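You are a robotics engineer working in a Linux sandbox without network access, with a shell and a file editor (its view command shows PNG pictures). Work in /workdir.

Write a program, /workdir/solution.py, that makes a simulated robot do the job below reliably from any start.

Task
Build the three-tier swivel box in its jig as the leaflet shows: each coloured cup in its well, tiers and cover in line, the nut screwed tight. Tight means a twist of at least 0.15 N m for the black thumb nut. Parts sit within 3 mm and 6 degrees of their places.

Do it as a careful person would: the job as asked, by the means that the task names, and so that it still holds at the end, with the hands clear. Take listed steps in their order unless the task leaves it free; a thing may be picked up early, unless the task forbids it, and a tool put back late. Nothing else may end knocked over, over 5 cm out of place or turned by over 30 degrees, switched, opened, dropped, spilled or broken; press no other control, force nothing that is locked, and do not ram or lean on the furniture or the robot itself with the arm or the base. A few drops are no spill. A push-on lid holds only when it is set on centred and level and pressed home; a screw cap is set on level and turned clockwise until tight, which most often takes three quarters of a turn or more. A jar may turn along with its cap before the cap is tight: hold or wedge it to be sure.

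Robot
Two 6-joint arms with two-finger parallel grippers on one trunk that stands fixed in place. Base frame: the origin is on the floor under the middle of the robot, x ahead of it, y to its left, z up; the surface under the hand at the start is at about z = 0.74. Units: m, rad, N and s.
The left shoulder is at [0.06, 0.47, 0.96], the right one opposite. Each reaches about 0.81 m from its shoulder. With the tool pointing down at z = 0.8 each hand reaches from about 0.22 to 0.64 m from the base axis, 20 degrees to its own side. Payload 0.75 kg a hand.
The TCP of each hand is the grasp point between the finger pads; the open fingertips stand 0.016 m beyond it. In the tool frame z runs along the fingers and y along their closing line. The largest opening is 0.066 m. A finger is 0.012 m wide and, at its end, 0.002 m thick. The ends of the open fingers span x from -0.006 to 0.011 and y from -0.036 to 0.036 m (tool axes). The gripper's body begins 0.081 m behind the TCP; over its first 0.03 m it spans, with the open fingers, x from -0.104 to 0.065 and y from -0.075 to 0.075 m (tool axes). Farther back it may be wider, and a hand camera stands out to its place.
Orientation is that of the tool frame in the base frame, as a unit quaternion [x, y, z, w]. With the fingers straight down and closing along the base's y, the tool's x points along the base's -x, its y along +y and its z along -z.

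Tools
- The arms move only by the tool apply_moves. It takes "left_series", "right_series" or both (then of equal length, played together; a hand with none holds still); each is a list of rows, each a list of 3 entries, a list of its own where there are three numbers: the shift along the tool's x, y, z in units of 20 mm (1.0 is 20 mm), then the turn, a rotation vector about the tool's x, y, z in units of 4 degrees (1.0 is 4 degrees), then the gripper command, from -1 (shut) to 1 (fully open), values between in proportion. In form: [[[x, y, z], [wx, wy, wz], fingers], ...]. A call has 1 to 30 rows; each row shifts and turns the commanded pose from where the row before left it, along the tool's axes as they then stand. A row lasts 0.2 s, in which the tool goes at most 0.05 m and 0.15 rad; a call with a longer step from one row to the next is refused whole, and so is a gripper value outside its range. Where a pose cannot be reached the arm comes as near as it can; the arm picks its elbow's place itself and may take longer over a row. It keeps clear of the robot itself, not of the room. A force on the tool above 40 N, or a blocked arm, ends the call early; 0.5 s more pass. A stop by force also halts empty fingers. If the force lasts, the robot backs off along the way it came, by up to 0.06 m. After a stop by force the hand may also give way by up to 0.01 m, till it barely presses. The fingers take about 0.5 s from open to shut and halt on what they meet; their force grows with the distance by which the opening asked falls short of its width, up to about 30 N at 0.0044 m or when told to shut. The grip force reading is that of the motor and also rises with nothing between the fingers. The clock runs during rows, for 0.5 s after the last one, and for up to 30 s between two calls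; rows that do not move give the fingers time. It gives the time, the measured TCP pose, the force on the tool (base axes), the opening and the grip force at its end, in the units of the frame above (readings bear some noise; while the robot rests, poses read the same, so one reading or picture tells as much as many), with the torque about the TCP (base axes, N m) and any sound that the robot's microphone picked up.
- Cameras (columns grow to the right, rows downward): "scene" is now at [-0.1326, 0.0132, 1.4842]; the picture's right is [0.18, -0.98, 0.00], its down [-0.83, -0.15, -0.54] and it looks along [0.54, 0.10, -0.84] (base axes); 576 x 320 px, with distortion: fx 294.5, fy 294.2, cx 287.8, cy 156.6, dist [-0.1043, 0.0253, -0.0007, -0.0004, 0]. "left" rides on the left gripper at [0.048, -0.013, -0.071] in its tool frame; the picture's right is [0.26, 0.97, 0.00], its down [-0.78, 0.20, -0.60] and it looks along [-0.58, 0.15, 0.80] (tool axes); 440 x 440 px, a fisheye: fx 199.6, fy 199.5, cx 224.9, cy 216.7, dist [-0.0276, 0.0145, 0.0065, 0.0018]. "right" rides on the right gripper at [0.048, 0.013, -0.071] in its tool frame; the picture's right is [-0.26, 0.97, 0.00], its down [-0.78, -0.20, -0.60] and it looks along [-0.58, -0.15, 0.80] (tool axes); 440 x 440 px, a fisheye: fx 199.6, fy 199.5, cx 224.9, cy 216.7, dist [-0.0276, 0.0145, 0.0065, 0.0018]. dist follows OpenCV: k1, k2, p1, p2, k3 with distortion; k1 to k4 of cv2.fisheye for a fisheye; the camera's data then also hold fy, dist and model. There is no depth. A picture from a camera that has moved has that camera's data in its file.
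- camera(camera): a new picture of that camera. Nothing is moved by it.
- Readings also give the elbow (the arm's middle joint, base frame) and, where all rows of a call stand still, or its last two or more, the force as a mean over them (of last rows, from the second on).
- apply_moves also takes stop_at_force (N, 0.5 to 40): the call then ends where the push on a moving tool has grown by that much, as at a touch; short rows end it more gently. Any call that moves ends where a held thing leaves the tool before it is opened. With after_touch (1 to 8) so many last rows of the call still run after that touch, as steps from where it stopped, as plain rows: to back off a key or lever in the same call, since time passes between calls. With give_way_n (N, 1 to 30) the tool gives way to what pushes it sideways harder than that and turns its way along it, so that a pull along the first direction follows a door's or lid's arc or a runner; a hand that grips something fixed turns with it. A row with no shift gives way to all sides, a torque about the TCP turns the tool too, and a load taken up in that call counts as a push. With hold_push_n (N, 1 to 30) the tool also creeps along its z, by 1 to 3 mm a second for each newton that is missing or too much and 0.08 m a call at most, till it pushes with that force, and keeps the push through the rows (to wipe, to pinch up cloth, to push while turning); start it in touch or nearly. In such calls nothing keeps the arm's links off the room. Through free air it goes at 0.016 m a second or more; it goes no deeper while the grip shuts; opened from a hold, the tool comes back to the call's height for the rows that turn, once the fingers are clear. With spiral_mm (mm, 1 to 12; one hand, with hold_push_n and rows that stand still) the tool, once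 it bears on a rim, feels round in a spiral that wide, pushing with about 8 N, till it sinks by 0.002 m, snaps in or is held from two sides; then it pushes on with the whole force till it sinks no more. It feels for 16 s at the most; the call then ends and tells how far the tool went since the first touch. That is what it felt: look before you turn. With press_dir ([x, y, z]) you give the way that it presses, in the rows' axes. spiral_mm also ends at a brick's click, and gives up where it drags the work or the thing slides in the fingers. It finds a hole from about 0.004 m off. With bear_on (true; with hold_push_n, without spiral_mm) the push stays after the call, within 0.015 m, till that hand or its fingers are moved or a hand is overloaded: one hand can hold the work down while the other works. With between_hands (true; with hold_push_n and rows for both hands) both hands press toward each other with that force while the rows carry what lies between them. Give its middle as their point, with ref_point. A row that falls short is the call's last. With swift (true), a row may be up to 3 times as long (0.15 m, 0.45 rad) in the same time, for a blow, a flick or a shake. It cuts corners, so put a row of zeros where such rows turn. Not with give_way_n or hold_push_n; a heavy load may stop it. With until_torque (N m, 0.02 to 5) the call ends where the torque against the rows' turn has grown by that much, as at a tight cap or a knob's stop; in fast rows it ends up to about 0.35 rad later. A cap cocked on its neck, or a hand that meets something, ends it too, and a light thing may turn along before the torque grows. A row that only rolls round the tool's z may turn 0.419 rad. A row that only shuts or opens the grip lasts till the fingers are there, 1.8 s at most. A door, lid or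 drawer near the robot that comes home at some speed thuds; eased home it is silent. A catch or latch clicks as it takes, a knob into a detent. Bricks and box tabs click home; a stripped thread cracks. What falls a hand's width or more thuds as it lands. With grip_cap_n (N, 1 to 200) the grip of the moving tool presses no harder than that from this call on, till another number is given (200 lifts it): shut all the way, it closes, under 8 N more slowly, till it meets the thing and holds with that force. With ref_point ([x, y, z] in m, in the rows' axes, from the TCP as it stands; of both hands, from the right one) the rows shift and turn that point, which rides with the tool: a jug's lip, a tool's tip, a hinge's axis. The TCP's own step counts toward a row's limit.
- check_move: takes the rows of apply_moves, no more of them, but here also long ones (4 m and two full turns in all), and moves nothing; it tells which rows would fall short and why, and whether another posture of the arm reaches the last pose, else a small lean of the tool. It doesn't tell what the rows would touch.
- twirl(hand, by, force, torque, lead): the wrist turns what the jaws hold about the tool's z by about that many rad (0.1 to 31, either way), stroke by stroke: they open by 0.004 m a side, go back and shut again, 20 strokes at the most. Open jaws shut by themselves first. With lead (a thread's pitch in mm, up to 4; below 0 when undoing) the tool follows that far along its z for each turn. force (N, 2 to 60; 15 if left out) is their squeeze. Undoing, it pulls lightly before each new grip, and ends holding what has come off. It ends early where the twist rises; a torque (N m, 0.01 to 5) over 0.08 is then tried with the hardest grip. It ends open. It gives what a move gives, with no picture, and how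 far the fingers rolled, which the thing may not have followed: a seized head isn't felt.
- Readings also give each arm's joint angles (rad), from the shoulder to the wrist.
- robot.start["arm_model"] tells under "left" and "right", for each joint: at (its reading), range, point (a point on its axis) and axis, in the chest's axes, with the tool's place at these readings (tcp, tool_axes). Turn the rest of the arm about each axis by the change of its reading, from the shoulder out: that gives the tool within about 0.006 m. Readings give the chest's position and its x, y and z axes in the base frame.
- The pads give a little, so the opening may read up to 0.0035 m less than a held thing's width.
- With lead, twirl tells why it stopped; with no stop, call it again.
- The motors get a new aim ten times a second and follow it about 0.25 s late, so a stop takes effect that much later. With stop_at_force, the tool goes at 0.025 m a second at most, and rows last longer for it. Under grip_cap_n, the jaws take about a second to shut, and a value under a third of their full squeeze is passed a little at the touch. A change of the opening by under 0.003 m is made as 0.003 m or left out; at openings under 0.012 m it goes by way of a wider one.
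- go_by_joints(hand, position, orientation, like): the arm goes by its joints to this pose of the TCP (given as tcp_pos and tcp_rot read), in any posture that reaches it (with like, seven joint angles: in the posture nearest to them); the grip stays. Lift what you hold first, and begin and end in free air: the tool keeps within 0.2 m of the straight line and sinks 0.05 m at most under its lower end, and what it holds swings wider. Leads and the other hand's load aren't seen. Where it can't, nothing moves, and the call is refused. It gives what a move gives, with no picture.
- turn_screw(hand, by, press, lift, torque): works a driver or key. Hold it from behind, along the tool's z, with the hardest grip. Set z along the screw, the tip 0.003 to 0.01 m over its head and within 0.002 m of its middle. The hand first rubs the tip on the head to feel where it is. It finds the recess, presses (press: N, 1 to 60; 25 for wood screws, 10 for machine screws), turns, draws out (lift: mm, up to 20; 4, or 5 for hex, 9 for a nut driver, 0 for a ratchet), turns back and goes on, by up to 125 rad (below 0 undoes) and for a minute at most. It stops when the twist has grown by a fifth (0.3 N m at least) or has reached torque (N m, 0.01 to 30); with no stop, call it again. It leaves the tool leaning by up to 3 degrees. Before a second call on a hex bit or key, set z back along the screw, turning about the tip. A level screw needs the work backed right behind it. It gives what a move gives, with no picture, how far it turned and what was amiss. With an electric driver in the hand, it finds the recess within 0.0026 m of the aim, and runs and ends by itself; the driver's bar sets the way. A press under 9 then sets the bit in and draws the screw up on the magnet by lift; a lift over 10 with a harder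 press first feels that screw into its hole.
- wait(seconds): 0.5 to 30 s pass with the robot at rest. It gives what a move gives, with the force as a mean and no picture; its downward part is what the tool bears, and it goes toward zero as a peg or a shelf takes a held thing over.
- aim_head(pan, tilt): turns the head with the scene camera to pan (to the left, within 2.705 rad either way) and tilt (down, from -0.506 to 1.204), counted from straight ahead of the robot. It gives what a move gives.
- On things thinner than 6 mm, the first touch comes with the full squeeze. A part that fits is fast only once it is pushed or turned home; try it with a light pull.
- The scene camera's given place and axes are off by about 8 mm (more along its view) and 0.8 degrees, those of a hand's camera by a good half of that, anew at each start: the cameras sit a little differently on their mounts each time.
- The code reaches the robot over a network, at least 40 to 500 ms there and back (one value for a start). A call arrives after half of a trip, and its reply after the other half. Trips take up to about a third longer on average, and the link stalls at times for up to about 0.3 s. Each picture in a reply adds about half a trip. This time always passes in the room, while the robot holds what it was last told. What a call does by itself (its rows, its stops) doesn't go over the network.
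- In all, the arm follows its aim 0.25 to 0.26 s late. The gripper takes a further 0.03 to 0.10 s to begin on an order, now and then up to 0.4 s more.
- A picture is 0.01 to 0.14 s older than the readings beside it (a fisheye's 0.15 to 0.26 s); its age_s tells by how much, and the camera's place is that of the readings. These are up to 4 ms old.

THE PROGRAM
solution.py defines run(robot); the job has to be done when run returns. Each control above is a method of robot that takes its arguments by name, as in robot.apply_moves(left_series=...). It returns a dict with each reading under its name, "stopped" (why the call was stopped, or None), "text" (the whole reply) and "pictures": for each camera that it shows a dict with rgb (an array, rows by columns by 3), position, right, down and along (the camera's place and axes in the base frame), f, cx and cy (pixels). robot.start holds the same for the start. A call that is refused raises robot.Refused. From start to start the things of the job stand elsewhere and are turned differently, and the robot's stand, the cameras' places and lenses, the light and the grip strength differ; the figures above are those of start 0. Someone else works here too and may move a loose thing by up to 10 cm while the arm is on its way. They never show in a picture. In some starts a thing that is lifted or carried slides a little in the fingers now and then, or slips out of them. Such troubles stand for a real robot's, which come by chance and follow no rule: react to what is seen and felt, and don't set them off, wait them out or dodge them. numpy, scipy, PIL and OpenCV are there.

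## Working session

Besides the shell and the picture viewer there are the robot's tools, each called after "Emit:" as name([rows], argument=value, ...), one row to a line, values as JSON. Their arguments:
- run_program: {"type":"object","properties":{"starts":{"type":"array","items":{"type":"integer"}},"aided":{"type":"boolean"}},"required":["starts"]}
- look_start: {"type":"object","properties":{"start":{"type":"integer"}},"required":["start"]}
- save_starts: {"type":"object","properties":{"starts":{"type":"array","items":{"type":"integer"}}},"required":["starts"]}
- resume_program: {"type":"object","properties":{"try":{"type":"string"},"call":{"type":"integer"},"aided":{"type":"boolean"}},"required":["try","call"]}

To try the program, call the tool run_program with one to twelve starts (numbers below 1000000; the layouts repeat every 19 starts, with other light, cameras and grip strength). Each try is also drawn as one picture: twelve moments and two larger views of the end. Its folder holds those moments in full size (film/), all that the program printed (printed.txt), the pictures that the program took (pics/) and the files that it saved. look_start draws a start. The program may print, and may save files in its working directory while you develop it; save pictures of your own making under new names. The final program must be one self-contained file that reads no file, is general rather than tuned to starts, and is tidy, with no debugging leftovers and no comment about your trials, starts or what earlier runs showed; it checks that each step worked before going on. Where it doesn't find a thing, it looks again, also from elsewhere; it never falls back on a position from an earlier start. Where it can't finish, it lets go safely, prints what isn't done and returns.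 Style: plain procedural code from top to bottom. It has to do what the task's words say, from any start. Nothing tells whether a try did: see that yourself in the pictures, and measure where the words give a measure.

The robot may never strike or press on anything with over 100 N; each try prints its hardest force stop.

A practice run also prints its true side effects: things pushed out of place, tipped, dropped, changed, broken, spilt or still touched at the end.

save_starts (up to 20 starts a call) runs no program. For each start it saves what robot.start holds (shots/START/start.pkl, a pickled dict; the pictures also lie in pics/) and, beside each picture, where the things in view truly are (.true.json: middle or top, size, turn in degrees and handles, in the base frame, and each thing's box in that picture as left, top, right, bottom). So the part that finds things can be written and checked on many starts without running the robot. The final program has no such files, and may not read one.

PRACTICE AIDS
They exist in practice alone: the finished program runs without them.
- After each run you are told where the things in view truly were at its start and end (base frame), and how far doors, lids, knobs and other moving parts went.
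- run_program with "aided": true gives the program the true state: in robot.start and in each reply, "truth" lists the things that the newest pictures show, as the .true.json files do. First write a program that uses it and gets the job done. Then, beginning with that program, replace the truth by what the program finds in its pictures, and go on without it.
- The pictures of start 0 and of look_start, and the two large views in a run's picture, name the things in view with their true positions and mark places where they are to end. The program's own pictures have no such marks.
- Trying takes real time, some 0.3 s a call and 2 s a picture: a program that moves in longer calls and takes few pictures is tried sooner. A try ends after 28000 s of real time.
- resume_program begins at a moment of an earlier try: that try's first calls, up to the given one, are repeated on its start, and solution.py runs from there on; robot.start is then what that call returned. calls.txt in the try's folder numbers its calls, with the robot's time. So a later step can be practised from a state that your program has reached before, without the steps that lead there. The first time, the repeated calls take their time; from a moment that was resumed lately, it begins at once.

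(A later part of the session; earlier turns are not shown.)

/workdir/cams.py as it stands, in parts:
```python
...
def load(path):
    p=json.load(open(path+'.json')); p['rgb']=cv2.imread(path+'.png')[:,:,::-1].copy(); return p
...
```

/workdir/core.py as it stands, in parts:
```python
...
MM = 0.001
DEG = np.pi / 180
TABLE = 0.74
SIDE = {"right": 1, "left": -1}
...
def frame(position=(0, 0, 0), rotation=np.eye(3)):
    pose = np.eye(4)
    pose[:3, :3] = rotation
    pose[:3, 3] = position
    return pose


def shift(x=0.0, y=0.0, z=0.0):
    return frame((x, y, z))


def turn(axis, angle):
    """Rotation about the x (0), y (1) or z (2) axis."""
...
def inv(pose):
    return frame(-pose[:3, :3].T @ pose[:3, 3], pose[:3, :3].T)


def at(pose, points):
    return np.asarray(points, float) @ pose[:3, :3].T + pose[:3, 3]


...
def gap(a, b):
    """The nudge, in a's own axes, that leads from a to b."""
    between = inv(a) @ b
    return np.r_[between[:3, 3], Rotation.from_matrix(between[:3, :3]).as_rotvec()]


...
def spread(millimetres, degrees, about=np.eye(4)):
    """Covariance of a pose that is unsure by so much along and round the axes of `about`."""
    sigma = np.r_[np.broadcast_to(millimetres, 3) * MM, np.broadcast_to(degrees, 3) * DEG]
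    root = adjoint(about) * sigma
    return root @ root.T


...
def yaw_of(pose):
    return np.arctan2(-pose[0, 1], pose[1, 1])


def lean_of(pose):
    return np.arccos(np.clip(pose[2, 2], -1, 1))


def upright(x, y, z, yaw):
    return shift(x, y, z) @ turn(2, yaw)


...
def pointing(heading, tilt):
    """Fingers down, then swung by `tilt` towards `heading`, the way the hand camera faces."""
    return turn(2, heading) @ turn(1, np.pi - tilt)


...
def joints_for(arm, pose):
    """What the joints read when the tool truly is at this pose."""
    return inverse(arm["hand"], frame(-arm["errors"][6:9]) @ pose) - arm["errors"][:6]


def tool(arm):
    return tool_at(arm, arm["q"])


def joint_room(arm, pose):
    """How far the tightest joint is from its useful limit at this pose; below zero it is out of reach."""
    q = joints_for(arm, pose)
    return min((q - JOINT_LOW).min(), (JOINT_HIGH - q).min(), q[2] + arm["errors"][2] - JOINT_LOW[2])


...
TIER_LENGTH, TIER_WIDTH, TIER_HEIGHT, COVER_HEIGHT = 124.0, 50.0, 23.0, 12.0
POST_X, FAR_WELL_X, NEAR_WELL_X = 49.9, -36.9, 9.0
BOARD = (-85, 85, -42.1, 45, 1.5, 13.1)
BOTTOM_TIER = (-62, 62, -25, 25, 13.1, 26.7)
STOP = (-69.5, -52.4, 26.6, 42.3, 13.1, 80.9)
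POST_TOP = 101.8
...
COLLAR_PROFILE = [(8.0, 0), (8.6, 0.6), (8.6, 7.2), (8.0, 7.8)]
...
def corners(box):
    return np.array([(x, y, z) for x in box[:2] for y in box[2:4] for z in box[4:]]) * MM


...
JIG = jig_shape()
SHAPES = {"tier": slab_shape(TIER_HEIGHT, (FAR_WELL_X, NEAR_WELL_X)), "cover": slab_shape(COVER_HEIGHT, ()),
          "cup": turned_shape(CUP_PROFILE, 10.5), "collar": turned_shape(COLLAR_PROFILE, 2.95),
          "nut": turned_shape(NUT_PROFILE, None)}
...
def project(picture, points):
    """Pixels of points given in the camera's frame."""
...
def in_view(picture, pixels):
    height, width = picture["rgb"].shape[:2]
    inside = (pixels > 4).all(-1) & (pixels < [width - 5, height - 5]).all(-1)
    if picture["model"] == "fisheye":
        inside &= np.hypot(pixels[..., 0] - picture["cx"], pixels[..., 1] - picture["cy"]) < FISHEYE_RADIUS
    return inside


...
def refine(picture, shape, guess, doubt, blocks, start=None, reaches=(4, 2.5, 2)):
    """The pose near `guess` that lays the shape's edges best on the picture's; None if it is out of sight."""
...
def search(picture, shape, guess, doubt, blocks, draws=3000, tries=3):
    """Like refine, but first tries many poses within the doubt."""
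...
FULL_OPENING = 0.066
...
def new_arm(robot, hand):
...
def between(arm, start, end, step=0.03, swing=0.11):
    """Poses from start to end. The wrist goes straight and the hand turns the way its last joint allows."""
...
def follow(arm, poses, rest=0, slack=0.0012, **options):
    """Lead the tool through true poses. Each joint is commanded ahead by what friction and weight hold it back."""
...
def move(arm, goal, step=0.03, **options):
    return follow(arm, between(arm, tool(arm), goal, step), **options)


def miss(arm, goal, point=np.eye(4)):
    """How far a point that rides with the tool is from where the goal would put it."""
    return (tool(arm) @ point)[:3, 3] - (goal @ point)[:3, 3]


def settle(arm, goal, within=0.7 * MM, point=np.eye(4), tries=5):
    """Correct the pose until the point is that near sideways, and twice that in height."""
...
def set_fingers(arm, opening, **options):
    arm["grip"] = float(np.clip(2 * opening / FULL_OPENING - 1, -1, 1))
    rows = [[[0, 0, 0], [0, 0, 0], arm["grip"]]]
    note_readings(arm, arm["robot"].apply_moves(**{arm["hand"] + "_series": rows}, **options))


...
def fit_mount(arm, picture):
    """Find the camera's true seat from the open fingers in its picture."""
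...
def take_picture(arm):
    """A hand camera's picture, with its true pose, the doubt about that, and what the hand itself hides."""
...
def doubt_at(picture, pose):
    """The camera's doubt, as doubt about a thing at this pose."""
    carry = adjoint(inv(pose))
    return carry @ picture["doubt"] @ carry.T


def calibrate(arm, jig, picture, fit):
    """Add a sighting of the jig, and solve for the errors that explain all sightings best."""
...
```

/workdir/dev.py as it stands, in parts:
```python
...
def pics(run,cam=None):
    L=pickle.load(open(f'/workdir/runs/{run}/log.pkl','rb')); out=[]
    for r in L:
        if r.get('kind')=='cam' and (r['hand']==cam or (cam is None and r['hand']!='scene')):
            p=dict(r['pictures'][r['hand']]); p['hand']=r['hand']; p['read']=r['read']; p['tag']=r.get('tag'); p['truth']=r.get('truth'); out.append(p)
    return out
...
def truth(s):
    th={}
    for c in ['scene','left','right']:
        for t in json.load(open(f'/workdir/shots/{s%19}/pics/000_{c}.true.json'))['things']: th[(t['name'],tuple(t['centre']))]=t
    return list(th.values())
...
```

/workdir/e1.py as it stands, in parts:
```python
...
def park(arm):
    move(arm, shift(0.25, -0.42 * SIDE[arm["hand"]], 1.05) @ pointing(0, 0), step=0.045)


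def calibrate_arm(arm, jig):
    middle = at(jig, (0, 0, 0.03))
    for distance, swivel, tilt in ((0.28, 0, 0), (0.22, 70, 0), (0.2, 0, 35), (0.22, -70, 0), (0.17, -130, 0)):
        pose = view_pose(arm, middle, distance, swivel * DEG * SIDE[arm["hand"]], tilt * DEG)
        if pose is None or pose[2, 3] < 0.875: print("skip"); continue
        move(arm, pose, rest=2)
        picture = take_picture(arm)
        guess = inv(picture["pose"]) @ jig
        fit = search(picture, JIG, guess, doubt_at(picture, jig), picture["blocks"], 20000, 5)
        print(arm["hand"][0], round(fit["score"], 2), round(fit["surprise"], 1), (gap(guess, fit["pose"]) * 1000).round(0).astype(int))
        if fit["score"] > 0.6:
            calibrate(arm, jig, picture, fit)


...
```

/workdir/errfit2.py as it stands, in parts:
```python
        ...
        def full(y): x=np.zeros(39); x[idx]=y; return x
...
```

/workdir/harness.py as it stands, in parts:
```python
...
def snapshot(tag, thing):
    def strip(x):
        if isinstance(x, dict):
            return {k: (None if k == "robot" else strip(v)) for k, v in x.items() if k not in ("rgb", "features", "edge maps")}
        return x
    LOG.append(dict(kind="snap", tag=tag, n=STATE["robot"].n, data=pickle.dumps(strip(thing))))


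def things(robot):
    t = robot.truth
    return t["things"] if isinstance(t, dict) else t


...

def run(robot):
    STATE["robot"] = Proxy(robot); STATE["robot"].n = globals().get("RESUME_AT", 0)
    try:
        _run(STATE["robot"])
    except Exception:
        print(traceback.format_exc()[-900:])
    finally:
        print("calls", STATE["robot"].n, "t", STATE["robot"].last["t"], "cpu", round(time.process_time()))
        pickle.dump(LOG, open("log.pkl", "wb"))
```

```bash
cd /workdir; cat > dv.py <<'EOF'
import pickle, json, glob, os, sys
from core import *
np.set_printoptions(precision=4, suppress=True, linewidth=170)
def rundir(run): return sorted(glob.glob(f'/workdir/runs/{run}*'))[0] if not os.path.isdir(f'/workdir/runs/{run}') else f'/workdir/runs/{run}'
def log(run): return pickle.load(open(rundir(run)+'/log.pkl','rb'))
def pic(run,call):
    f=glob.glob(rundir(run)+f'/pics/{call:03d}_*.png')[0]; p=json.load(open(f[:-4]+'.json')); p['rgb']=cv2.imread(f)[:,:,::-1].copy(); p['call']=call; p['name']=f.split('_')[-1][:-4]; return p
def save(im,name='a'): cv2.imwrite(f'/workdir/v/{name}.png',np.ascontiguousarray(im[:,:,::-1]) if im.ndim==3 else im)
def grid(ims,n,labels=None,name='a'):
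    ims=[np.ascontiguousarray(i).copy() for i in ims]
    for k,i in enumerate(ims): cv2.putText(i,str(k if labels is None else labels[k]),(3,14),0,0.45,(255,255,0),1,cv2.LINE_AA)
    while len(ims)%n: ims.append(ims[0]*0)
    save(np.vstack([np.hstack(ims[i:i+n]) for i in range(0,len(ims),n)]),name)
def show(p,fits=(),s=1,crop=None,centre=None):
    im=cv2.resize(p['rgb'],None,fx=s,fy=s,interpolation=cv2.INTER_CUBIC); allv=[]
    for f in fits:
        if f is None: continue
        uv=project(p,at(f['pose'],f['points'])); allv.append(uv)
        for q,w in zip(uv,f['weights']): cv2.circle(im,tuple(np.round(((q+.5)*s-.5)*16).astype(int)),10,(0,255,0) if w>0.5 else (255,0,255),-1,cv2.LINE_AA,4)
    if crop:
        if centre is None: uv=np.vstack(allv) if allv else np.array([[225,217]]); centre=(uv.min(0)+uv.max(0))/2
        im=cv2.getRectSubPix(im,(crop,crop),(float(round(centre[0]*s)),float(round(centre[1]*s))))
    return np.ascontiguousarray(im[::-1,::-1]) if p['model']=='fisheye' else im
def fits(L,call): return [e['fit'] for e in L if e['kind']=='fit' and e['call']==call]
def cams(L): return [e['n'] for e in L if e['kind']=='call' and e['name']=='camera']
def view(run,calls,n=3,s=1,crop=None,over=True,centre=None):
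    L=log(run); grid([show(pic(run,c),fits(L,c) if over else [],s,crop,centre) for c in calls],n,calls)
def snap(run,tag): return pickle.loads([e for e in log(run) if e['kind']=='snap' and e['tag']==tag][-1]['data'])
def flat(p,x0,x1,y0,y1,res,z=0.745):
    X,Y=np.meshgrid(np.arange(x1,x0,-res),np.arange(y1,y0,-res),indexing='ij'); P=at(inv(p['pose']),np.dstack([X,Y,0*X+z])); uv=project(p,P).astype(np.float32)
    return cv2.remap(p['rgb'],uv,None,cv2.INTER_LINEAR)*(in_view(p,uv)&(P[...,2]>0))[...,None].astype(np.uint8)
def survey(run):
    L=log(run); return [dict(pic(run,e['picture']['call']),**e['picture']) for e in L if e['kind']=='survey']
EOF
python3 -c "
from dv import *
P=survey('008_start4'); print([p['call'] for p in P]); print(os.listdir('runs/008_start4/pics')[:5])
grid([show(p,s=0.85) for p in P],4)"
```

```text
Traceback (most recent call last):
  File "<string>", line 3, in <module>
    P=survey('008_start4'); print([p['call'] for p in P]); print(os.listdir('runs/008_start4/pics')[:5])
  File "/workdir/dv.py", line 33, in survey
    L=log(run); return [dict(pic(run,e['picture']['call']),**e['picture']) for e in L if e['kind']=='survey']
                             ~~~^^^^^^^^^^^^^^^^^^^^^^^^^^
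  File "/workdir/dv.py", line 7, in pic
    f=glob.glob(rundir(run)+f'/pics/{call:03d}_*.png')[0]; p=json.load(open(f[:-4]+'.json')); p['rgb']=cv2.imread(f)[:,:,::-1].copy(); p['call']=call; p['name']=f.split('_')[-1][:-4]; return p
      ~~~~~~~~~~~~~~~~~~~~~~~~~~~~~~~~~~~~~~~~~~~~~~~~^^^
IndexError: list index out of range
```

View /workdir/v/a.png

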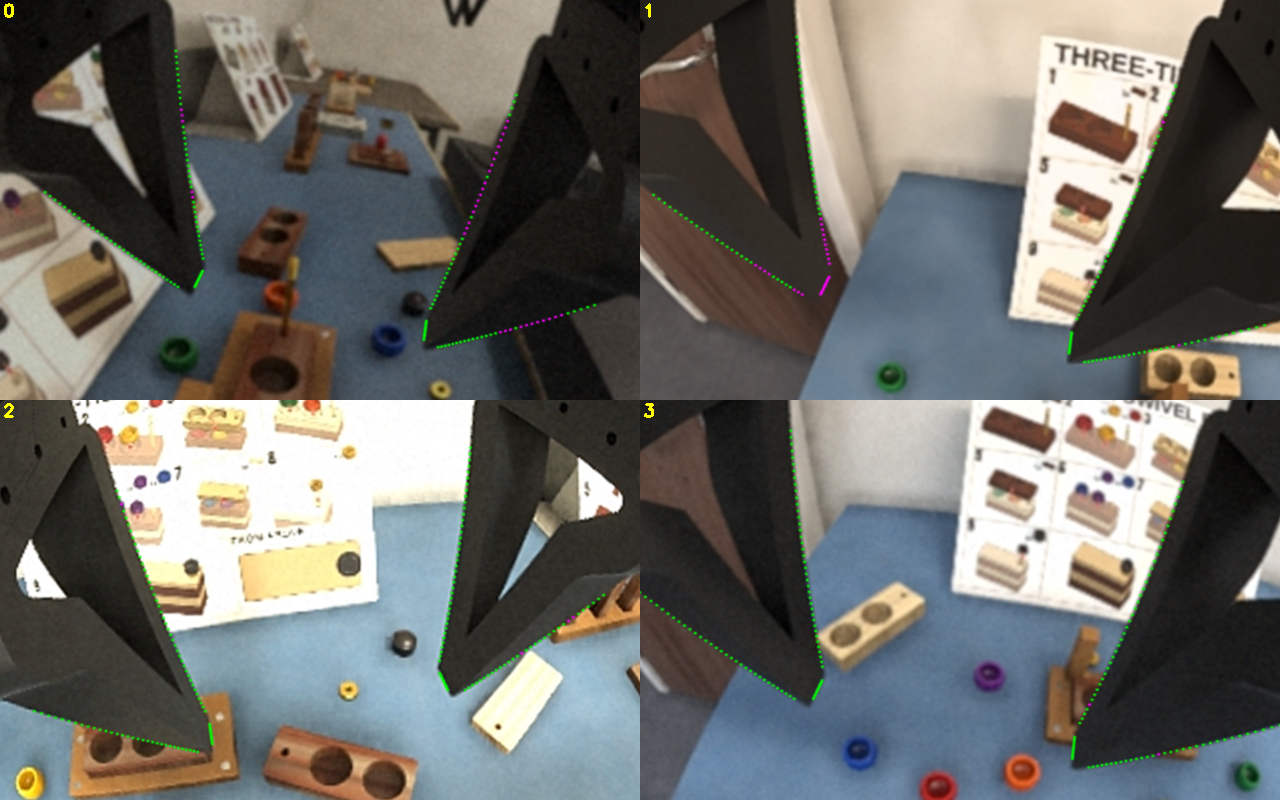

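```bash
cd /workdir; ls runs/008_start4/pics | grep png | tr '\n' ' '; python3 -c "
from dv import *
print(cams(log('008_start4')))"; head -9 runs/008_start4/calls.txt
```

```text
000_left.png 000_right.png 000_scene.png 006_scene.png 008_right.png 011_right.png 014_right.png 016_right.png 019_right.png 021_right.png 024_right.png 026_right.png 030_left.png 033_left.png 035_left.png 038_left.png 041_left.png 043_left.png 046_left.png 048_left.png [5, 7, 9, 11, 13, 15, 17, 19, 21, 24, 26, 28, 30, 32, 34, 36, 38]
1 2.7 s apply_moves
2 4.9 s apply_moves
3 6.3 s aim_head
4 7.7 s wait
5 8.3 s camera
6 13.1 s apply_moves
7 13.4 s camera
8 17.6 s apply_moves
9 17.9 s camera
```

```bash
cd /workdir; python3 - <<'EOF'
s=open('dv.py').read()
s=s.replace("""def log(run): return pickle.load(open(rundir(run)+'/log.pkl','rb'))""","""import functools
@functools.lru_cache(8)
def log(run): return pickle.load(open(rundir(run)+'/log.pkl','rb'))""")
s=s.replace("""f=glob.glob(rundir(run)+f'/pics/{call:03d}_*.png')[0];""","""c=cams(log(run)); f=sorted(glob.glob(rundir(run)+'/pics/*.png'),key=lambda f:int(os.path.basename(f).split('_')[0]))[c.index(call)-len(c)];""")
open('dv.py','w').write(s)
EOF
python3 -c "
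from dv import *
P=survey('008_start4'); print([p['call'] for p in P])
grid([show(p,s=0.85) for p in P],4)"
```

```text
[15, 17, 19, 21, 32, 34, 36, 38]
```

View /workdir/v/a.png

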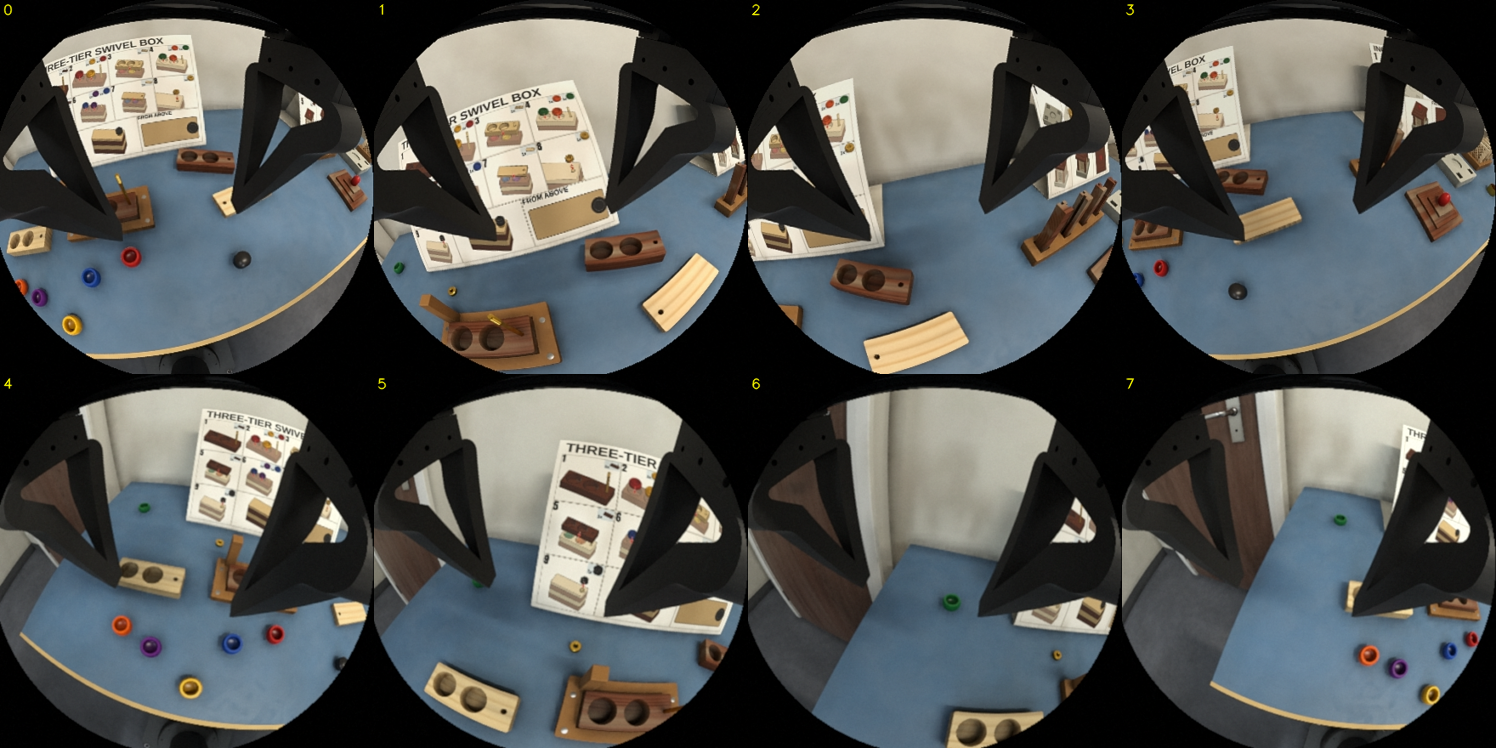

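```bash
cd /workdir/src && cat > p7_plan.py <<'EOF'
# ---------------------------------------------------------------- planning

CELL = 2 * MM
MAP_CORNER = np.array([-0.1, -0.9])
MAP_SIZE = (550, 900)
MARGINS = (2, 4, 7, 12)
PAD = np.array([2.8, 0, 13]) * MM
TIPS_ABOVE_FOOT = {"cup": 6.0, "tier": 8.0, "cover": 3.0, "collar": 2.0, "nut": 7.0}
LEAFLET_STEPS = [(-330, 330, 150 + 0.4 * height, 400, 0, height) for height in range(30, 300, 30)]


def cloud(sections, step):
    """Points that fill a body given by rectangular sections (z, x from, x to, y from, y to)."""
    sections, points = np.array(sections, float), []
    spaced = lambda low, high: np.linspace(low, high, int(np.ceil((high - low) / step)) + 1)
    for z in spaced(sections[0, 0], sections[-1, 0]):
        x0, x1, y0, y1 = [np.interp(z, sections[:, 0], column) for column in sections.T[1:]]
        points += [(x, y, z) for x in spaced(x0, x1) for y in spaced(y0, y1)]
    return np.array(points) * MM


FINGER_CLOUD = cloud([(-80, -27, 24, 7, 40), (-45, -25, 24, 6, 30), (-32, -20, 18, 5, 24), (16, -2.5, 8.5, 0, 2.5)], 7)
BODY_CLOUD = np.vstack([cloud([(-111, *sides), (front, *sides)], 9) for front, sides in (
    (-81, (-35, 30, -75, 75)), (-81, (-104, -35, -35, 35)), (-66, (30, 65, -30, 30)))])


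def hand_cloud(opening):
    finger = FINGER_CLOUD + [0, opening / 2, 0]
    return np.vstack([finger, finger * [1, -1, 1], BODY_CLOUD])


def part_cloud(kind):
    low, high = SHAPES[kind]["body"].min(0) / MM, SHAPES[kind]["body"].max(0) / MM
    return cloud([(z, low[0], high[0], low[1], high[1]) for z in (0, high[2])], 8)


def cells(points):
    return np.clip(np.round((points[..., :2] - MAP_CORNER) / CELL).astype(int), 0, np.array(MAP_SIZE) - 1)


def height_maps(job, without=None):
    """Heights of everything on the table, grown sideways by each of the margins."""
    post = (POST_X - 3, POST_X + 3, -3, 3, 0, POST_TOP)
    bodies = [at(job["jig"], corners(box)) for box in [BOARD, BOTTOM_TIER, STOP, post] + LEAFLET_STEPS]
    bodies += [at(part["pose"], SHAPES[part["kind"]]["body"]) for part in job["parts"].values()
               if part is not without and part["pose"] is not None]
    heights = np.full(MAP_SIZE, TABLE, np.float32)
    for body in sorted(bodies, key=lambda body: body[:, 2].max()):
        cv2.fillConvexPoly(heights, cv2.convexHull(np.int32(cells(body)[:, ::-1])), float(body[:, 2].max()))
    sizes = [2 * round(margin * MM / CELL) + 1 for margin in MARGINS]
    return [cv2.dilate(heights, cv2.getStructuringElement(cv2.MORPH_ELLIPSE, (size, size))) for size in sizes]


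def lift_needed(heights, points):
    return (heights[tuple(cells(points).T)] - points[:, 2]).max()


def open_for(kind):
    return min(FULL_OPENING, SHAPES[kind]["width"] + 16 * MM)


def grasp_pose(kind, along, heading, tilt):
    """The tool's pose in a part's frame, with the lowest corner of the fingertips at its set height."""
    height = (TIPS_ABOVE_FOOT[kind] + 3 * np.cos(tilt) + 5 * abs(np.sin(tilt))) * MM
    return shift(along, 0, height) @ pointing(heading, tilt) @ frame(-PAD)


def grasps(kind):
    """The ways to hold a part, each with a cost."""
    if SHAPES[kind]["round"]:
        return [((tilt / 25) ** 2, grasp_pose(kind, 0, 0, tilt * DEG)) for tilt in range(0, 45, 8)]
    return [((tilt / 25) ** 2 + (tilt < 0) + ((along - 15) / 25) ** 2,
             grasp_pose(kind, along * MM, heading, tilt * DEG))
            for along in (-15, 0, 15, 30, 42) for heading in (0, np.pi) for tilt in range(-30, 50, 15)]


def pose_cost(arm, maps, pose, points, rise):
    """What it costs to have the tool at this pose and to go straight up from it; infinite if it can't."""
    room = joint_room(arm, pose)
    if room < 0.03:
        return np.inf
    room = min(room, joint_room(arm, shift(z=rise) @ pose))
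    if room < 0.03:
        return np.inf
    points = at(pose, points)
    points[:, 2] -= np.clip((points[:, 2] - points[:, 2].min()) * 0.3, 0, 6 * MM)
    for heights, cost in zip(maps[::-1], (0, 0.4, 1.5, 5)):
        if lift_needed(heights, points) <= 0:
            return cost + 8 * max(0, 0.25 - room) + 0.1 * abs(joints_for(arm, pose)[5])
    return np.inf


def cheapest(options):
    return min(options, key=lambda option: option[0], default=(np.inf, None))


def yaws_of(kind, pose):
    """A round part may be thought of as turned any way."""
    return [pose @ turn(2, yaw) for yaw in (np.arange(0, 360, 15) * DEG if SHAPES[kind]["round"] else [0])]


def ways_at(job, maps, kind, poses, opening, rise):
    """For each hand and grasp, the cost of holding the part at the best of these poses, and that pose."""
    points = hand_cloud(opening)
    return {(hand, index): cheapest((pose_cost(arm, maps, pose @ grasp, points, rise), pose) for pose in poses)
            for hand, arm in job["arms"].items() for index, (_, grasp) in enumerate(grasps(kind))}


def best_leg(kind, picks, places):
    options = grasps(kind)
    return cheapest((options[index][0] + picks[hand, index][0] + places[hand, index][0],
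                     {"hand": hand, "grasp": options[index][1], "from": picks[hand, index][1],
                      "to": places[hand, index][1]}) for hand, index in picks)


def free_spots(job, maps, kind):
    """Clear places on the table, nearest to where both hands reach."""
    radius = np.linalg.norm(SHAPES[kind]["body"][:, :2], axis=1).max()
    clear = cv2.distanceTransform(np.uint8((maps[0] < TABLE + MM) & job["table"]), cv2.DIST_L2, 3) * CELL
    x, y = np.moveaxis(np.indices(MAP_SIZE), 0, -1).T.swapaxes(1, 2) * CELL + MAP_CORNER[:, None, None]
    far = np.hypot(x - 0.06, np.abs(y) + 0.47) - 0.5 * np.minimum(clear - radius, 0.04)
    far[clear < min(radius + 0.02, 0.05)] = np.inf
    spots = []
    while len(spots) < 6 and np.isfinite(far.min()):
        cell = np.unravel_index(far.argmin(), MAP_SIZE)
        spots.append(shift(x[cell], y[cell], TABLE))
        far[np.hypot(x - x[cell], y - y[cell]) < 0.05] = np.inf
    return spots


def plan(job, part, goals, rise):
    """The next carry for a part: straight to one of its goals, or first to a spot from which that works."""
    kind, maps = part["kind"], height_maps(job, part)
    picks = ways_at(job, maps, kind, yaws_of(kind, part["pose"]), open_for(kind), 0.05)
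    places = ways_at(job, maps, kind, goals, SHAPES[kind]["width"] + 8 * MM, rise)
    cost, leg = best_leg(kind, picks, places)
    leg = dict(leg, final=True)
    for spot in free_spots(job, maps, kind) if cost > 5 else []:
        poses = [spot @ turn(2, yaw) for yaw in np.arange(0, 360, 30) * DEG]
        roomy = [pose for pose in poses if lift_needed(maps[-1], at(pose, part_cloud(kind))) < MM
                 and job["table"][tuple(cells(at(pose, part_cloud(kind))).T)].all()]
        for choices in [roomy] if SHAPES[kind]["round"] else [[pose] for pose in roomy]:
            stops = ways_at(job, maps, kind, choices, open_for(kind), 0.05)
            (first_cost, first), (second_cost, _) = best_leg(kind, picks, stops), best_leg(kind, stops, places)
            if 3 + 0.6 * first_cost + second_cost < cost:
                cost, leg = 3 + 0.6 * first_cost + second_cost, dict(first, final=False)
    return leg if np.isfinite(cost) else None


def travel(job, arm, goal, step=0.025):
    """Rise, go over at the least height that clears everything, and come straight down to the goal."""
    heights, start, part = height_maps(job, arm["held"])[-1], tool(arm), arm["held"]
    points = hand_cloud(arm["opening"])
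    if part:
        points = np.vstack([points, at(part["in hand"], part_cloud(part["kind"]))])
    path = [start] + between(arm, start, goal, 0.01, 0.06)
    levels = np.array([pose[2, 3] + max(0, lift_needed(heights, at(pose, points)) + 0.014) for pose in path])
    steps = np.abs(np.subtract.outer(np.arange(len(path)), np.arange(len(path))))
    levels = (levels - 0.006 * np.maximum(steps - 2, 0)).max(1)
    corners_ = [shift(z=level - pose[2, 3]) @ pose for level, pose in zip(levels, path)]
    corners_ = [start] + corners_[:-1:2] + [corners_[-1], goal]
    poses = [pose for a, b in zip(corners_, corners_[1:]) if np.abs(a - b).max() > MM
             for pose in between(arm, a, b, step, 0.13)]
    return follow(arm, poses or [goal], rest=2)


EOF
cd ..; cat > e2.py <<'EOF'
LEVELS = BOTTOM_TIER[5] + np.cumsum([0, TIER_HEIGHT, TIER_HEIGHT, COVER_HEIGHT, COLLAR_PROFILE[-1][1]])
STEPS = [("cup", FAR_WELL_X, 0), ("cup", NEAR_WELL_X, 0), ("tier", 0, 0), ("cup", FAR_WELL_X, 1), ("cup", NEAR_WELL_X, 1), ("tier", 0, 1),
         ("cup", FAR_WELL_X, 2), ("cup", NEAR_WELL_X, 2), ("cover", 0, 2), ("collar", POST_X, 3), ("nut", POST_X, 4)]
f1 = lambda v, k=1000: np.round(np.asarray(v) * k, 1).tolist()


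def blocks_for(job, arm, picture, without=None):
    blocks = list(picture["blocks"])
    camera = inv(picture["pose"])
    for part in job["parts"].values():
        if part is not without and part["pose"] is not None:
            pose = picture["tool"] @ part["in hand"] if part is arm["held"] else part["pose"]
            blocks.append((camera @ pose, SHAPES[part["kind"]]["hull"]))
    if without is not None:
        blocks += [(camera @ job["jig"], planes) for planes in JIG["solids"]]
    return blocks


def sight_jig(job, arm, picture):
    guess = inv(picture["pose"]) @ job["jig"]
    fit = refine(picture, JIG, guess, doubt_at(picture, job["jig"]) + spread(0.5, 0.1), blocks_for(job, arm, picture))
    if fit:
        post = shift(POST_X * MM, 0, POST_TOP * MM)
        print("  jig", picture["call"], len(fit["points"]), round(fit["score"], 2), f1(gap(guess @ post, fit["pose"] @ post)[:3]))
    if fit and fit["score"] > 0.55 and len(fit["points"]) > 40:
        calibrate(arm, job["jig"], picture, fit)


def sight_part(job, arm, picture, part, mm, deg):
    shape = SHAPES[part["kind"]]
    doubt = doubt_at(picture, part["pose"]) + spread((mm, mm, 0.3), (0.1, 0.1, 0.01 if shape["round"] else deg))
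    fit = search(picture, shape, inv(picture["pose"]) @ part["pose"], doubt, blocks_for(job, arm, picture, part))
    if fit:
        print("  part", picture["call"], round(fit["score"], 2), f1(gap(part["pose"], picture["pose"] @ fit["pose"])))
    if fit and fit["score"] > 0.5:
        seen = picture["pose"] @ fit["pose"]
        part["pose"] = upright(*seen[:3, 3], yaw_of(seen))
        return True
    return False


def sight_held(job, arm, picture):
    part = arm["held"]
    seat = inv(picture["pose"]) @ picture["tool"]
    doubt = spread((1.5, 0.7, 1.5), (1.5, 3, 1.5), inv(part["in hand"]) @ frame(PAD))
    fit = search(picture, SHAPES[part["kind"]], seat @ part["in hand"], doubt, picture["blocks"])
    if fit:
        print("  held", picture["call"], len(fit["points"]), round(fit["score"], 2), f1(gap(part["in hand"], inv(seat) @ fit["pose"])))
    if fit and fit["score"] > 0.5:
        part["in hand"] = inv(seat) @ fit["pose"]


def true_pose(robot, near):
    t = min(things(robot), key=lambda t: np.linalg.norm(t["centre"] - near))
    return t["name"][-6:], t["centre"], t["yaw"], t["tilt"]


def pick(job, arm, part, leg):
    part["pose"] = leg["from"]
    set_fingers(arm, open_for(part["kind"]))
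    travel(job, arm, shift(z=0.045) @ part["pose"] @ leg["grasp"])
    if not sight_part(job, arm, take_picture(arm), part, 4, 3):
        return False
    goal = part["pose"] @ leg["grasp"]
    move(arm, shift(z=0.008) @ goal, step=0.012)
    move(arm, goal, step=0.004, rest=1)
    settle(arm, goal, 1.0 * MM)
    print("  at grasp", f1(miss(arm, goal)))
    part["in hand"] = inv(tool(arm)) @ part["pose"]
    set_fingers(arm, 0)
    print("  shut", arm["opening"], arm["robot"].last[arm["hand"] + "_grip_force"], f1(miss(arm, goal)))
    part["in hand"][1, 3] = 0
    arm["held"] = part
    move(arm, shift(z=0.025) @ tool(arm), step=0.012, rest=2)
    sight_held(job, arm, take_picture(arm))
    return True


def release(job, arm):
    part = arm["held"]
    part["pose"], arm["held"] = tool(arm) @ part["in hand"], None
    set_fingers(arm, SHAPES[part["kind"]]["width"] + 8 * MM)
    move(arm, shift(z=0.03) @ tool(arm), step=0.012, rest=2)
    take_picture(arm)


def line_up(job, arm, goal, point):
    part = arm["held"]
    for _ in range(2):
        picture = take_picture(arm)
        sight_held(job, arm, picture)
        sight_jig(job, arm, picture)
        settle(arm, goal @ inv(part["in hand"]), 0.6 * MM, part["in hand"] @ point)
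        print("  lined", f1(miss(arm, goal @ inv(part["in hand"]), part["in hand"] @ point)))


def place(job, arm, part, leg):
    robot, kind, goal = arm["robot"], part["kind"], leg["to"]
    if not leg["final"]:
        travel(job, arm, shift(z=0.015) @ goal @ inv(part["in hand"]))
        move(arm, goal @ inv(part["in hand"]), step=0.005)
        return release(job, arm)
    point = shift(x=POST_X * MM) if kind in ("tier", "cover") else np.eye(4)
    entry = shift(z=(5 * MM if kind == "cup" else TABLE + POST_TOP * MM - goal[2, 3])) @ goal
    travel(job, arm, shift(z=0.015) @ entry @ inv(part["in hand"]))
    line_up(job, arm, shift(z=0.004) @ entry, point)
    snapshot("over " + kind, job)
    drop = entry[2, 3] - goal[2, 3]
    for depth in sorted({min(d, drop) for d in (0.002, 0.008, 0.02, 0.04, 0.06, 1)}):
        aim = shift(z=-depth) @ entry @ inv(part["in hand"])
        move(arm, aim, step=0.003 if depth < 0.01 else 0.007)
        print("  down", f1(depth), f1(miss(arm, aim, part["in hand"] @ point)), robot.last[arm["hand"] + "_wrist_force"])
        if miss(arm, aim)[2] > 0.004:
            break
    sight_held(job, arm, take_picture(arm))
    snapshot("down " + kind, job)
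    if kind == "nut":
        return
    release(job, arm)
    print("  true", true_pose(robot, part["pose"][:3, 3]), f1((goal)[:3, 3]))


def run(robot):
    T = things(robot)
    t = [t for t in T if t["name"] == "bottom tier"][0]
    jig = upright(*t["centre"][:2], TABLE, t["yaw"] * DEG)
    job = {"jig": jig, "arms": {hand: new_arm(robot, hand) for hand in SIDE}, "parts": {}, "table": np.zeros(MAP_SIZE, bool)}
    job["table"][cells(jig[:3, 3] - 0.24)[0]:] = True
    for t in sorted(T, key=lambda t: t["name"] == "dark tier"):
        kind = {"pale tier": "tier", "dark tier": "tier", "swivel cover": "cover", "little lacquered cup": "cup", "brass collar": "collar", "black thumb nut": "nut"}.get(t["name"])
        if kind:
            job["parts"][len(job["parts"])] = {"kind": kind, "pose": upright(*t["centre"][:2], TABLE, t["yaw"] * DEG), "placed": False}
    for hand, arm in job["arms"].items():
        fit_mount(arm, robot.start["pictures"][hand])
        park(arm)
    for hand, arm in job["arms"].items():
        calibrate_arm(arm, jig)
        park(arm)
    last = None
    for number, (kind, x, level) in enumerate(STEPS):
        if kind == "cup" and level > 0:
            continue
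        part = next(p for p in job["parts"].values() if p["kind"] == kind and not p["placed"])
        goal = jig @ shift(x * MM, 0, (LEVELS[level] - (5 if kind == "cup" else 0) + (5 if kind == "nut" else 0)) * MM)
        for _ in range(3):
            leg = plan(job, part, yaws_of(kind, goal), 0.03 if kind == "cup" else TABLE + 0.12 - goal[2, 3])
            arm = job["arms"][leg["hand"]]
            if last is not None and last is not arm:
                travel(job, last, shift(0.25, -0.42 * SIDE[last["hand"]], 1.05) @ pointing(0, 0))
            last = arm
            print(kind, leg["hand"], leg["final"], "x", f1(leg["grasp"][0, 3]), "tilt", f1(np.pi - lean_of(leg["grasp"]), 1 / DEG), "head", f1([yaw_of(leg[k] @ leg["grasp"]) for k in ("from", "to")], 1 / DEG))
            if not pick(job, arm, part, leg):
                return
            place(job, arm, part, leg)
            if leg["final"]:
                part["placed"] = True
                if kind == "cup":
                    part["pose"] = shift(z=-0.012) @ goal
                break
EOF
python3 - <<'EOF'
s=open('/workdir/e1.py').read(); open('/workdir/e1a.py','w').write(s[:s.index('def run(')].replace('''        print(arm["hand"][0], round(fit["score"], 2), round(fit["surprise"], 1), (gap(guess, fit["pose"]) * 1000).round(0).astype(int))\n''','').replace(', (0.17, -130, 0)',''))
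EOF
cat src/p[1-7]*.py > core.py; cat core.py e1a.py e2.py harness.py > solution.py; python3 - <<'EOF'
import pickle,time,json
from solution import *
import dev
for s in (0,4,5,7):
    class R: pass
    r=R(); r.start=pickle.load(open(f'shots/{s}/start.pkl','rb')); T=dev.truth(s)
    t=[t for t in T if t["name"] == "bottom tier"][0]; jig=upright(*t["centre"][:2], TABLE, t["yaw"] * DEG)
    job={"jig": jig, "arms": {hand: new_arm(r, hand) for hand in SIDE}, "parts": {}, "table": np.zeros(MAP_SIZE, bool)}
    job["table"][cells(jig[:3, 3] - 0.24)[0]:] = True
    for t in sorted(T, key=lambda t: t["name"] == "dark tier"):
        kind = {"pale tier": "tier", "dark tier": "tier", "swivel cover": "cover", "little lacquered cup": "cup", "brass collar": "collar", "black thumb nut": "nut"}.get(t["name"])
        if kind: job["parts"][len(job["parts"])] = {"kind": kind, "pose": upright(*t["centre"][:2], TABLE, t["yaw"] * DEG), "placed": False}
    out=[];t0=time.time()
    for kind,x,level in STEPS:
        part = next((p for p in job["parts"].values() if p["kind"] == kind and not p["placed"]),None)
        if not part: continue
        goal = jig @ shift(x * MM, 0, (LEVELS[level] - (5 if kind == "cup" else 0) + (5 if kind == "nut" else 0)) * MM)
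        for _ in range(3):
            leg = plan(job, part, yaws_of(kind, goal), 0.03 if kind == "cup" else TABLE + 0.12 - goal[2, 3])
            if not leg: out.append(kind+' NONE'); break
            out.append(f"{kind} {leg['hand'][0]}{'' if leg['final'] else '>'} {np.pi-lean_of(leg['grasp']):.1f} {leg['grasp'][0,3]*1000:.0f}"); part['pose']=leg['to']
            if leg['final']: break
        part['placed']=True; part['pose']=shift(z=-0.012*(kind=='cup'))@goal
    print(s,round(time.time()-t0),'; '.join(out))
EOF
```

```text
0 2 cup r 0.4 -3; cup l 0.7 -6; tier l> 0.3 31; tier r 0.3 16; cup r 0.3 -1; cup r 0.1 1; tier r 0.3 16; cup l 0.6 -5; cup r 0.1 1; cover r 0.0 27; collar r 0.0 3; nut r 0.0 3
4 4 cup l 0.4 -3; cup l 0.6 -5; tier NONE; cup NONE; cup l 0.6 -5; tier r 0.8 37; cup l 0.4 -3; cup l 0.6 -5; cover r> 0.0 18; cover l 0.5 -19; nut r 0.4 -3
5 3 cup l> 0.4 -3; cup r 0.4 -3; cup r 0.6 -5; tier r 0.8 49; cup r 0.3 -1; cup r 0.7 -6; tier r 0.3 31; cup r 0.3 -1; cup r 0.1 1; cover r> 0.3 14; cover r 0.3 16; collar r 0.1 1; nut r 0.1 1
7 1 cup l 0.1 1; cup l 0.3 -1; tier l 0.3 41; cup r 0.1 1; cup r 0.1 1; tier r 0.0 12; cup r 0.1 1; cup r 0.1 1; cover r 0.0 12; collar r 0.0 3; nut r 0.0 3
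```

Emit:
run_program(starts=[7,1], aided=true)

```text
start 7: the program ran to its end; ended at 148 s after 106 calls; force stops 2, the hardest at 41 N; side effects: none; picture: runs/009_start7/film.png
truly, at the start (base frame, m): pale tier middle [0.532, 0.227, 0.751], turned -171.0 degrees; dark tier middle [0.437, -0.237, 0.751], turned 84.0 degrees; swivel cover middle [0.252, -0.276, 0.746], turned -153.0 degrees; little lacquered cup middle [0.28, 0.345, 0.748], turned 71.0 degrees; little lacquered cup middle [0.257, 0.15, 0.748], turned -167.0 degrees; little lacquered cup middle [0.48, -0.042, 0.748], turned -101.0 degrees; little lacquered cup middle [0.413, -0.138, 0.748], turned 95.0 degrees; little lacquered cup middle [0.31, -0.104, 0.748], turned 101.0 degrees; little lacquered cup middle [0.285, 0.059, 0.748], turned 53.0 degrees; brass collar middle [0.264, -0.054, 0.744], turned 168.0 degrees; black thumb nut middle [0.28, -0.161, 0.752], turned 118.0 degrees; bottom tier middle [0.4, -0.02, 0.793], turned -90.0 degrees; leaflet middle [0.632, -0.082, 0.873], turned -92.0 degrees; grooved post middle [0.45, -0.512, 0.797], turned -90.0 degrees; grooved post middle [0.45, -0.578, 0.797], turned 0.0 degrees
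truly, at the end (base frame, m): pale tier middle [0.585, 0.215, 0.751], turned -170.0 degrees; dark tier middle [0.437, -0.237, 0.751], turned 84.0 degrees; swivel cover middle [0.252, -0.276, 0.746], turned -153.0 degrees; little lacquered cup middle [0.401, 0.016, 0.756], turned 13.0 degrees; little lacquered cup middle [0.257, 0.15, 0.748], turned -167.0 degrees; little lacquered cup middle [0.48, -0.042, 0.748], turned -101.0 degrees; little lacquered cup middle [0.413, -0.138, 0.748], turned 95.0 degrees; little lacquered cup middle [0.31, -0.104, 0.748], turned 101.0 degrees; little lacquered cup middle [0.285, 0.059, 0.748], turned 53.0 degrees; brass collar middle [0.264, -0.054, 0.744], turned 168.0 degrees; black thumb nut middle [0.28, -0.161, 0.752], turned 118.0 degrees; leaflet middle [0.632, -0.082, 0.873], turned -92.0 degrees; grooved post middle [0.45, -0.512, 0.797], turned -90.0 degrees; grooved post middle [0.45, -0.578, 0.797], turned 0.0 degrees; bottom tier middle [0.4, -0.021, 0.793], turned -90.0 degrees; stepped roof middle [0.3, -0.64, 0.769], turned -90.0 degrees
cup left True x -0.9 tilt 16.0 head [56.0, -0.0]
  part 23 0.82 [6.3, -4.5, 1.2, 0.3, -0.3, -0.6]
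  at grasp [0.0, 1.2, 2.2]
  shut 0.0312 32.8 [1.3, 0.5, 2.8]
  held 33 87 0.81 [0.6, -0.7, 0.9, -4.8, 4.1, 0.3]
  held 35 89 0.81 [-2.5, -0.5, 1.7, 4.0, 30.6, 0.2]
  jig 35 520 0.79 [-0.5, -0.5, -0.3]
  lined [-0.4, -0.1, 0.6]
  held 39 89 0.81 [-0.7, -0.3, 0.7, -0.5, 10.0, 1.2]
  jig 39 503 0.79 [0.2, -0.4, 0.6]
  lined [0.0, 1.4, -1.3]
  down 2.0 [-0.5, 1.1, 1.9] [-8.5, 13.5, 5.4]
  down 5.0 [-0.9, -1.0, 3.6] [-13.8, 19.8, 10.1]
  held 47 88 0.79 [0.0, -0.1, 0.2, 4.2, -5.4, 0.7]
  true ('ed cup', [0.401, 0.017, 0.756], 13.0, 0) [400.0, 16.9, 761.7]
cup left True x -0.9 tilt 16.0 head [-2.0, -90.0]
  part 53 0.85 [1.7, 3.3, 1.6, 0.7, 0.5, -0.3]
  at grasp [-0.5, 1.5, 20.3]
  shut 0.0 25.5 [-0.4, 0.7, 20.0]
  held 63 68 0.31 [0.5, -0.4, 0.2, -1.4, -5.8, -0.4]
!! 64 apply_moves stopped in row 14 (left hand): the force on the tool passed its limit at 41 N (the readings are from after the stop); the commanded pose is now the measured one []
  held 65 68 0.51 [2.3, -0.5, -1.2, -13.4, -28.0, -1.5]
  jig 65 331 0.74 [0.2, -0.6, 0.1]
!! 66 apply_moves stopped in row 4 (left hand): the force on the tool passed its limit at 40 N (the readings are from after the stop); the commanded pose is now the measured one []
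  lined [2.2, 0.0, 5.2]
  held 71 68 0.49 [0.7, -1.7, 0.2, -25.5, 8.6, -3.2]
  jig 71 368 0.74 [1.8, 0.3, 0.5]
  lined [2.9, -2.1, 3.5]
  down 2.0 [-13.8, 19.2, -22.7] [17.5, -24.7, -6.9]
  down 5.0 [8.9, -14.4, 19.4] [-17.5, 24.8, 0.7]
  held 79 67 0.45 [0.5, 0.3, 0.9, 8.8, -14.0, -0.1]
  true ('m tier', [0.4, -0.021, 0.793], -90.0, 0) [400.0, -29.0, 761.7]
tier left False x 32.8 tilt 0.0 head [-171.0, -90.0]
  part 85 0.88 [-6.2, 1.0, 1.6, 0.2, 2.3, 6.3]
  at grasp [-0.4, -0.5, -0.5]
  shut 0.0 22.5 [0.8, -0.5, 0.5]
  held 95 154 0.41 [-0.5, -0.9, -4.1, -2.8, -61.0, -0.5]
tier left False x 30.7 tilt 15.0 head [15.9, 60.0]
  part 106 0.39 [-4.9, -6.3, 0.1, 0.5, -0.2, 5.6]
calls 106 t 148.0 cpu 6

start 1: the program ran to its end; ended at 178 s after 111 calls; force stops 0; side effects: none; picture: runs/009_start1/film.png
truly, at the start (base frame, m): pale tier middle [0.555, 0.292, 0.751], turned -112.0 degrees; dark tier middle [0.505, -0.261, 0.751], turned -76.0 degrees; swivel cover middle [0.344, -0.334, 0.746], turned -8.0 degrees; little lacquered cup middle [0.356, -0.002, 0.748], turned -107.0 degrees; little lacquered cup middle [0.308, 0.286, 0.748], turned -23.0 degrees; little lacquered cup middle [0.254, -0.109, 0.748], turned -98.0 degrees; little lacquered cup middle [0.259, -0.046, 0.748], turned 6.0 degrees; little lacquered cup middle [0.539, 0.114, 0.748], turned -115.0 degrees; little lacquered cup middle [0.354, 0.086, 0.748], turned -98.0 degrees; brass collar middle [0.468, -0.147, 0.744], turned -6.0 degrees; black thumb nut middle [0.341, -0.149, 0.752], turned 163.0 degrees; bottom tier middle [0.45, -0.02, 0.793], turned -90.0 degrees
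truly, at the end (base frame, m): pale tier middle [0.45, -0.02, 0.829], turned -91.0 degrees; dark tier middle [0.505, -0.261, 0.751], turned -76.0 degrees; swivel cover middle [0.344, -0.334, 0.746], turned -8.0 degrees; little lacquered cup middle [0.45, 0.018, 0.757], turned -43.0 degrees; little lacquered cup middle [0.449, -0.029, 0.757], turned -89.0 degrees; little lacquered cup middle [0.254, -0.109, 0.748], turned -98.0 degrees; little lacquered cup middle [0.259, -0.046, 0.748], turned 6.0 degrees; little lacquered cup middle [0.539, 0.114, 0.748], turned -115.0 degrees; little lacquered cup middle [0.354, 0.086, 0.748], turned -98.0 degrees; brass collar middle [0.468, -0.147, 0.744], turned -6.0 degrees; black thumb nut middle [0.341, -0.149, 0.752], turned 163.0 degrees; bottom tier middle [0.45, -0.02, 0.794], turned -90.0 degrees; leaflet middle [0.69, -0.004, 0.873], turned -90.0 degrees
.7, -0.1, 0.5]
  shut 0.0318 32.9 [0.9, -0.4, 0.5]
  held 30 90 0.84 [-1.4, -0.1, 0.9, 11.4, -1.5, -0.6]
  held 32 90 0.82 [-1.0, -0.1, 0.4, 1.3, 23.6, -0.8]
  jig 32 533 0.82 [-0.3, 1.4, 0.3]
  lined [-0.1, -0.3, -0.4]
  held 35 91 0.8 [-1.3, -0.2, 0.7, -1.2, 10.6, 1.1]
  jig 35 514 0.81 [0.1, 0.1, 0.2]
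  lined [1.2, -0.8, 1.8]
  down 2.0 [-1.6, 1.0, -1.7] [-8.7, 12.1, 4.4]
  down 5.0 [-0.4, 0.2, 1.4] [-12.7, 17.4, 4.5]
  held 43 91 0.8 [-0.6, -0.2, 0.4, -2.8, 6.7, 2.2]
  true ('ed cup', [0.45, 0.017, 0.756], -43.0, 0) [450.0, 16.9, 761.7]
cup left True x -2.7 tilt 24.0 head [37.0, -30.0]
  part 49 0.77 [-1.4, 1.2, 0.7, 0.5, -0.0, -0.2]
  at grasp [1.0, -1.3, 2.4]
  shut 0.0313 32.7 [3.7, -2.6, 4.1]
  held 59 86 0.62 [-0.4, -0.1, -2.4, -6.9, 39.2, -0.9]
  held 61 87 0.84 [-0.6, -0.0, 0.8, 0.6, -33.4, -1.3]
  jig 61 479 0.78 [0.0, 0.2, 0.3]
  lined [0.3, -0.1, 0.2]
  held 66 87 0.79 [-0.6, -0.2, 0.3, -1.4, 5.9, -1.0]
  jig 66 446 0.8 [-0.1, 0.4, 0.5]
  lined [-0.4, -0.1, 0.6]
  down 2.0 [0.1, 1.0, -2.6] [0.3, 0.1, 4.1]
  down 5.0 [-0.9, 0.6, -2.7] [3.9, -5.6, 2.9]
  held 70 89 0.72 [-0.8, -0.4, 0.5, -9.2, 1.7, -0.0]
  true ('ed cup', [0.449, -0.03, 0.756], -89.0, 0) [450.0, -29.0, 761.7]
tier left False x 32.8 tilt 0.0 head [-112.0, -120.0]
  part 76 0.79 [-0.0, -1.5, -0.6, 1.0, 0.7, -3.5]
  at grasp [0.2, -0.3, 1.0]
  shut 0.0491 33.2 [0.1, 0.1, 0.0]
  held 81 198 0.63 [-2.7, -0.3, 0.3, -13.5, 4.5, -10.1]
tier right True x 15.7 tilt 15.0 head [60.1, 90.0]
  part 90 0.82 [2.6, -0.6, -2.2, -0.4, -3.8, -1.4]
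  at grasp [-0.0, -0.1, -1.7]
  shut 0.0491 32.7 [0.2, -0.3, -2.0]
  held 95 233 0.78 [-0.9, -0.5, -0.0, -2.2, 3.8, -0.3]
  held 97 233 0.79 [-0.1, -0.1, -0.1, -5.6, 0.6, 1.4]
  jig 97 155 0.88 [0.2, 0.2, -0.2]
  lined [-0.0, 0.0, 0.2]
  held 100 232 0.78 [0.3, -0.2, 0.3, 4.7, -5.6, -5.6]
  jig 100 148 0.87 [0.1, -0.1, 0.2]
  lined [0.1, 0.0, -0.0]
  down 2.0 [-0.8, 0.3, 0.2] [-0.6, -0.1, 4.9]
  down 8.0 [-0.7, 0.4, 0.5] [-1.8, -0.1, 5.7]
  down 20.0 [0.5, 0.9, 2.7] [3.6, 3.1, 8.4]
  down 40.0 [1.8, 1.7, 14.0] [4.6, -0.9, 24.0]
  held 108 233 0.79 [-0.7, 0.4, 0.8, 6.7, 50.5, -0.2]
  true ('e tier', [0.45, -0.02, 0.829], -91.0, 5) [450.0, -20.0, 766.7]
Traceback (most recent call last):
  File "solution.py", line 1046, in run
    _run(STATE["robot"])
    ~~~~^^^^^^^^^^^^^^^^
  File "solution.py", line 961, in run
    arm = job["arms"][leg["hand"]]
                      ~~~^^^^^^^^
TypeError: 'NoneType' object is not subscriptable

calls 111 t 177.6 cpu 7
```

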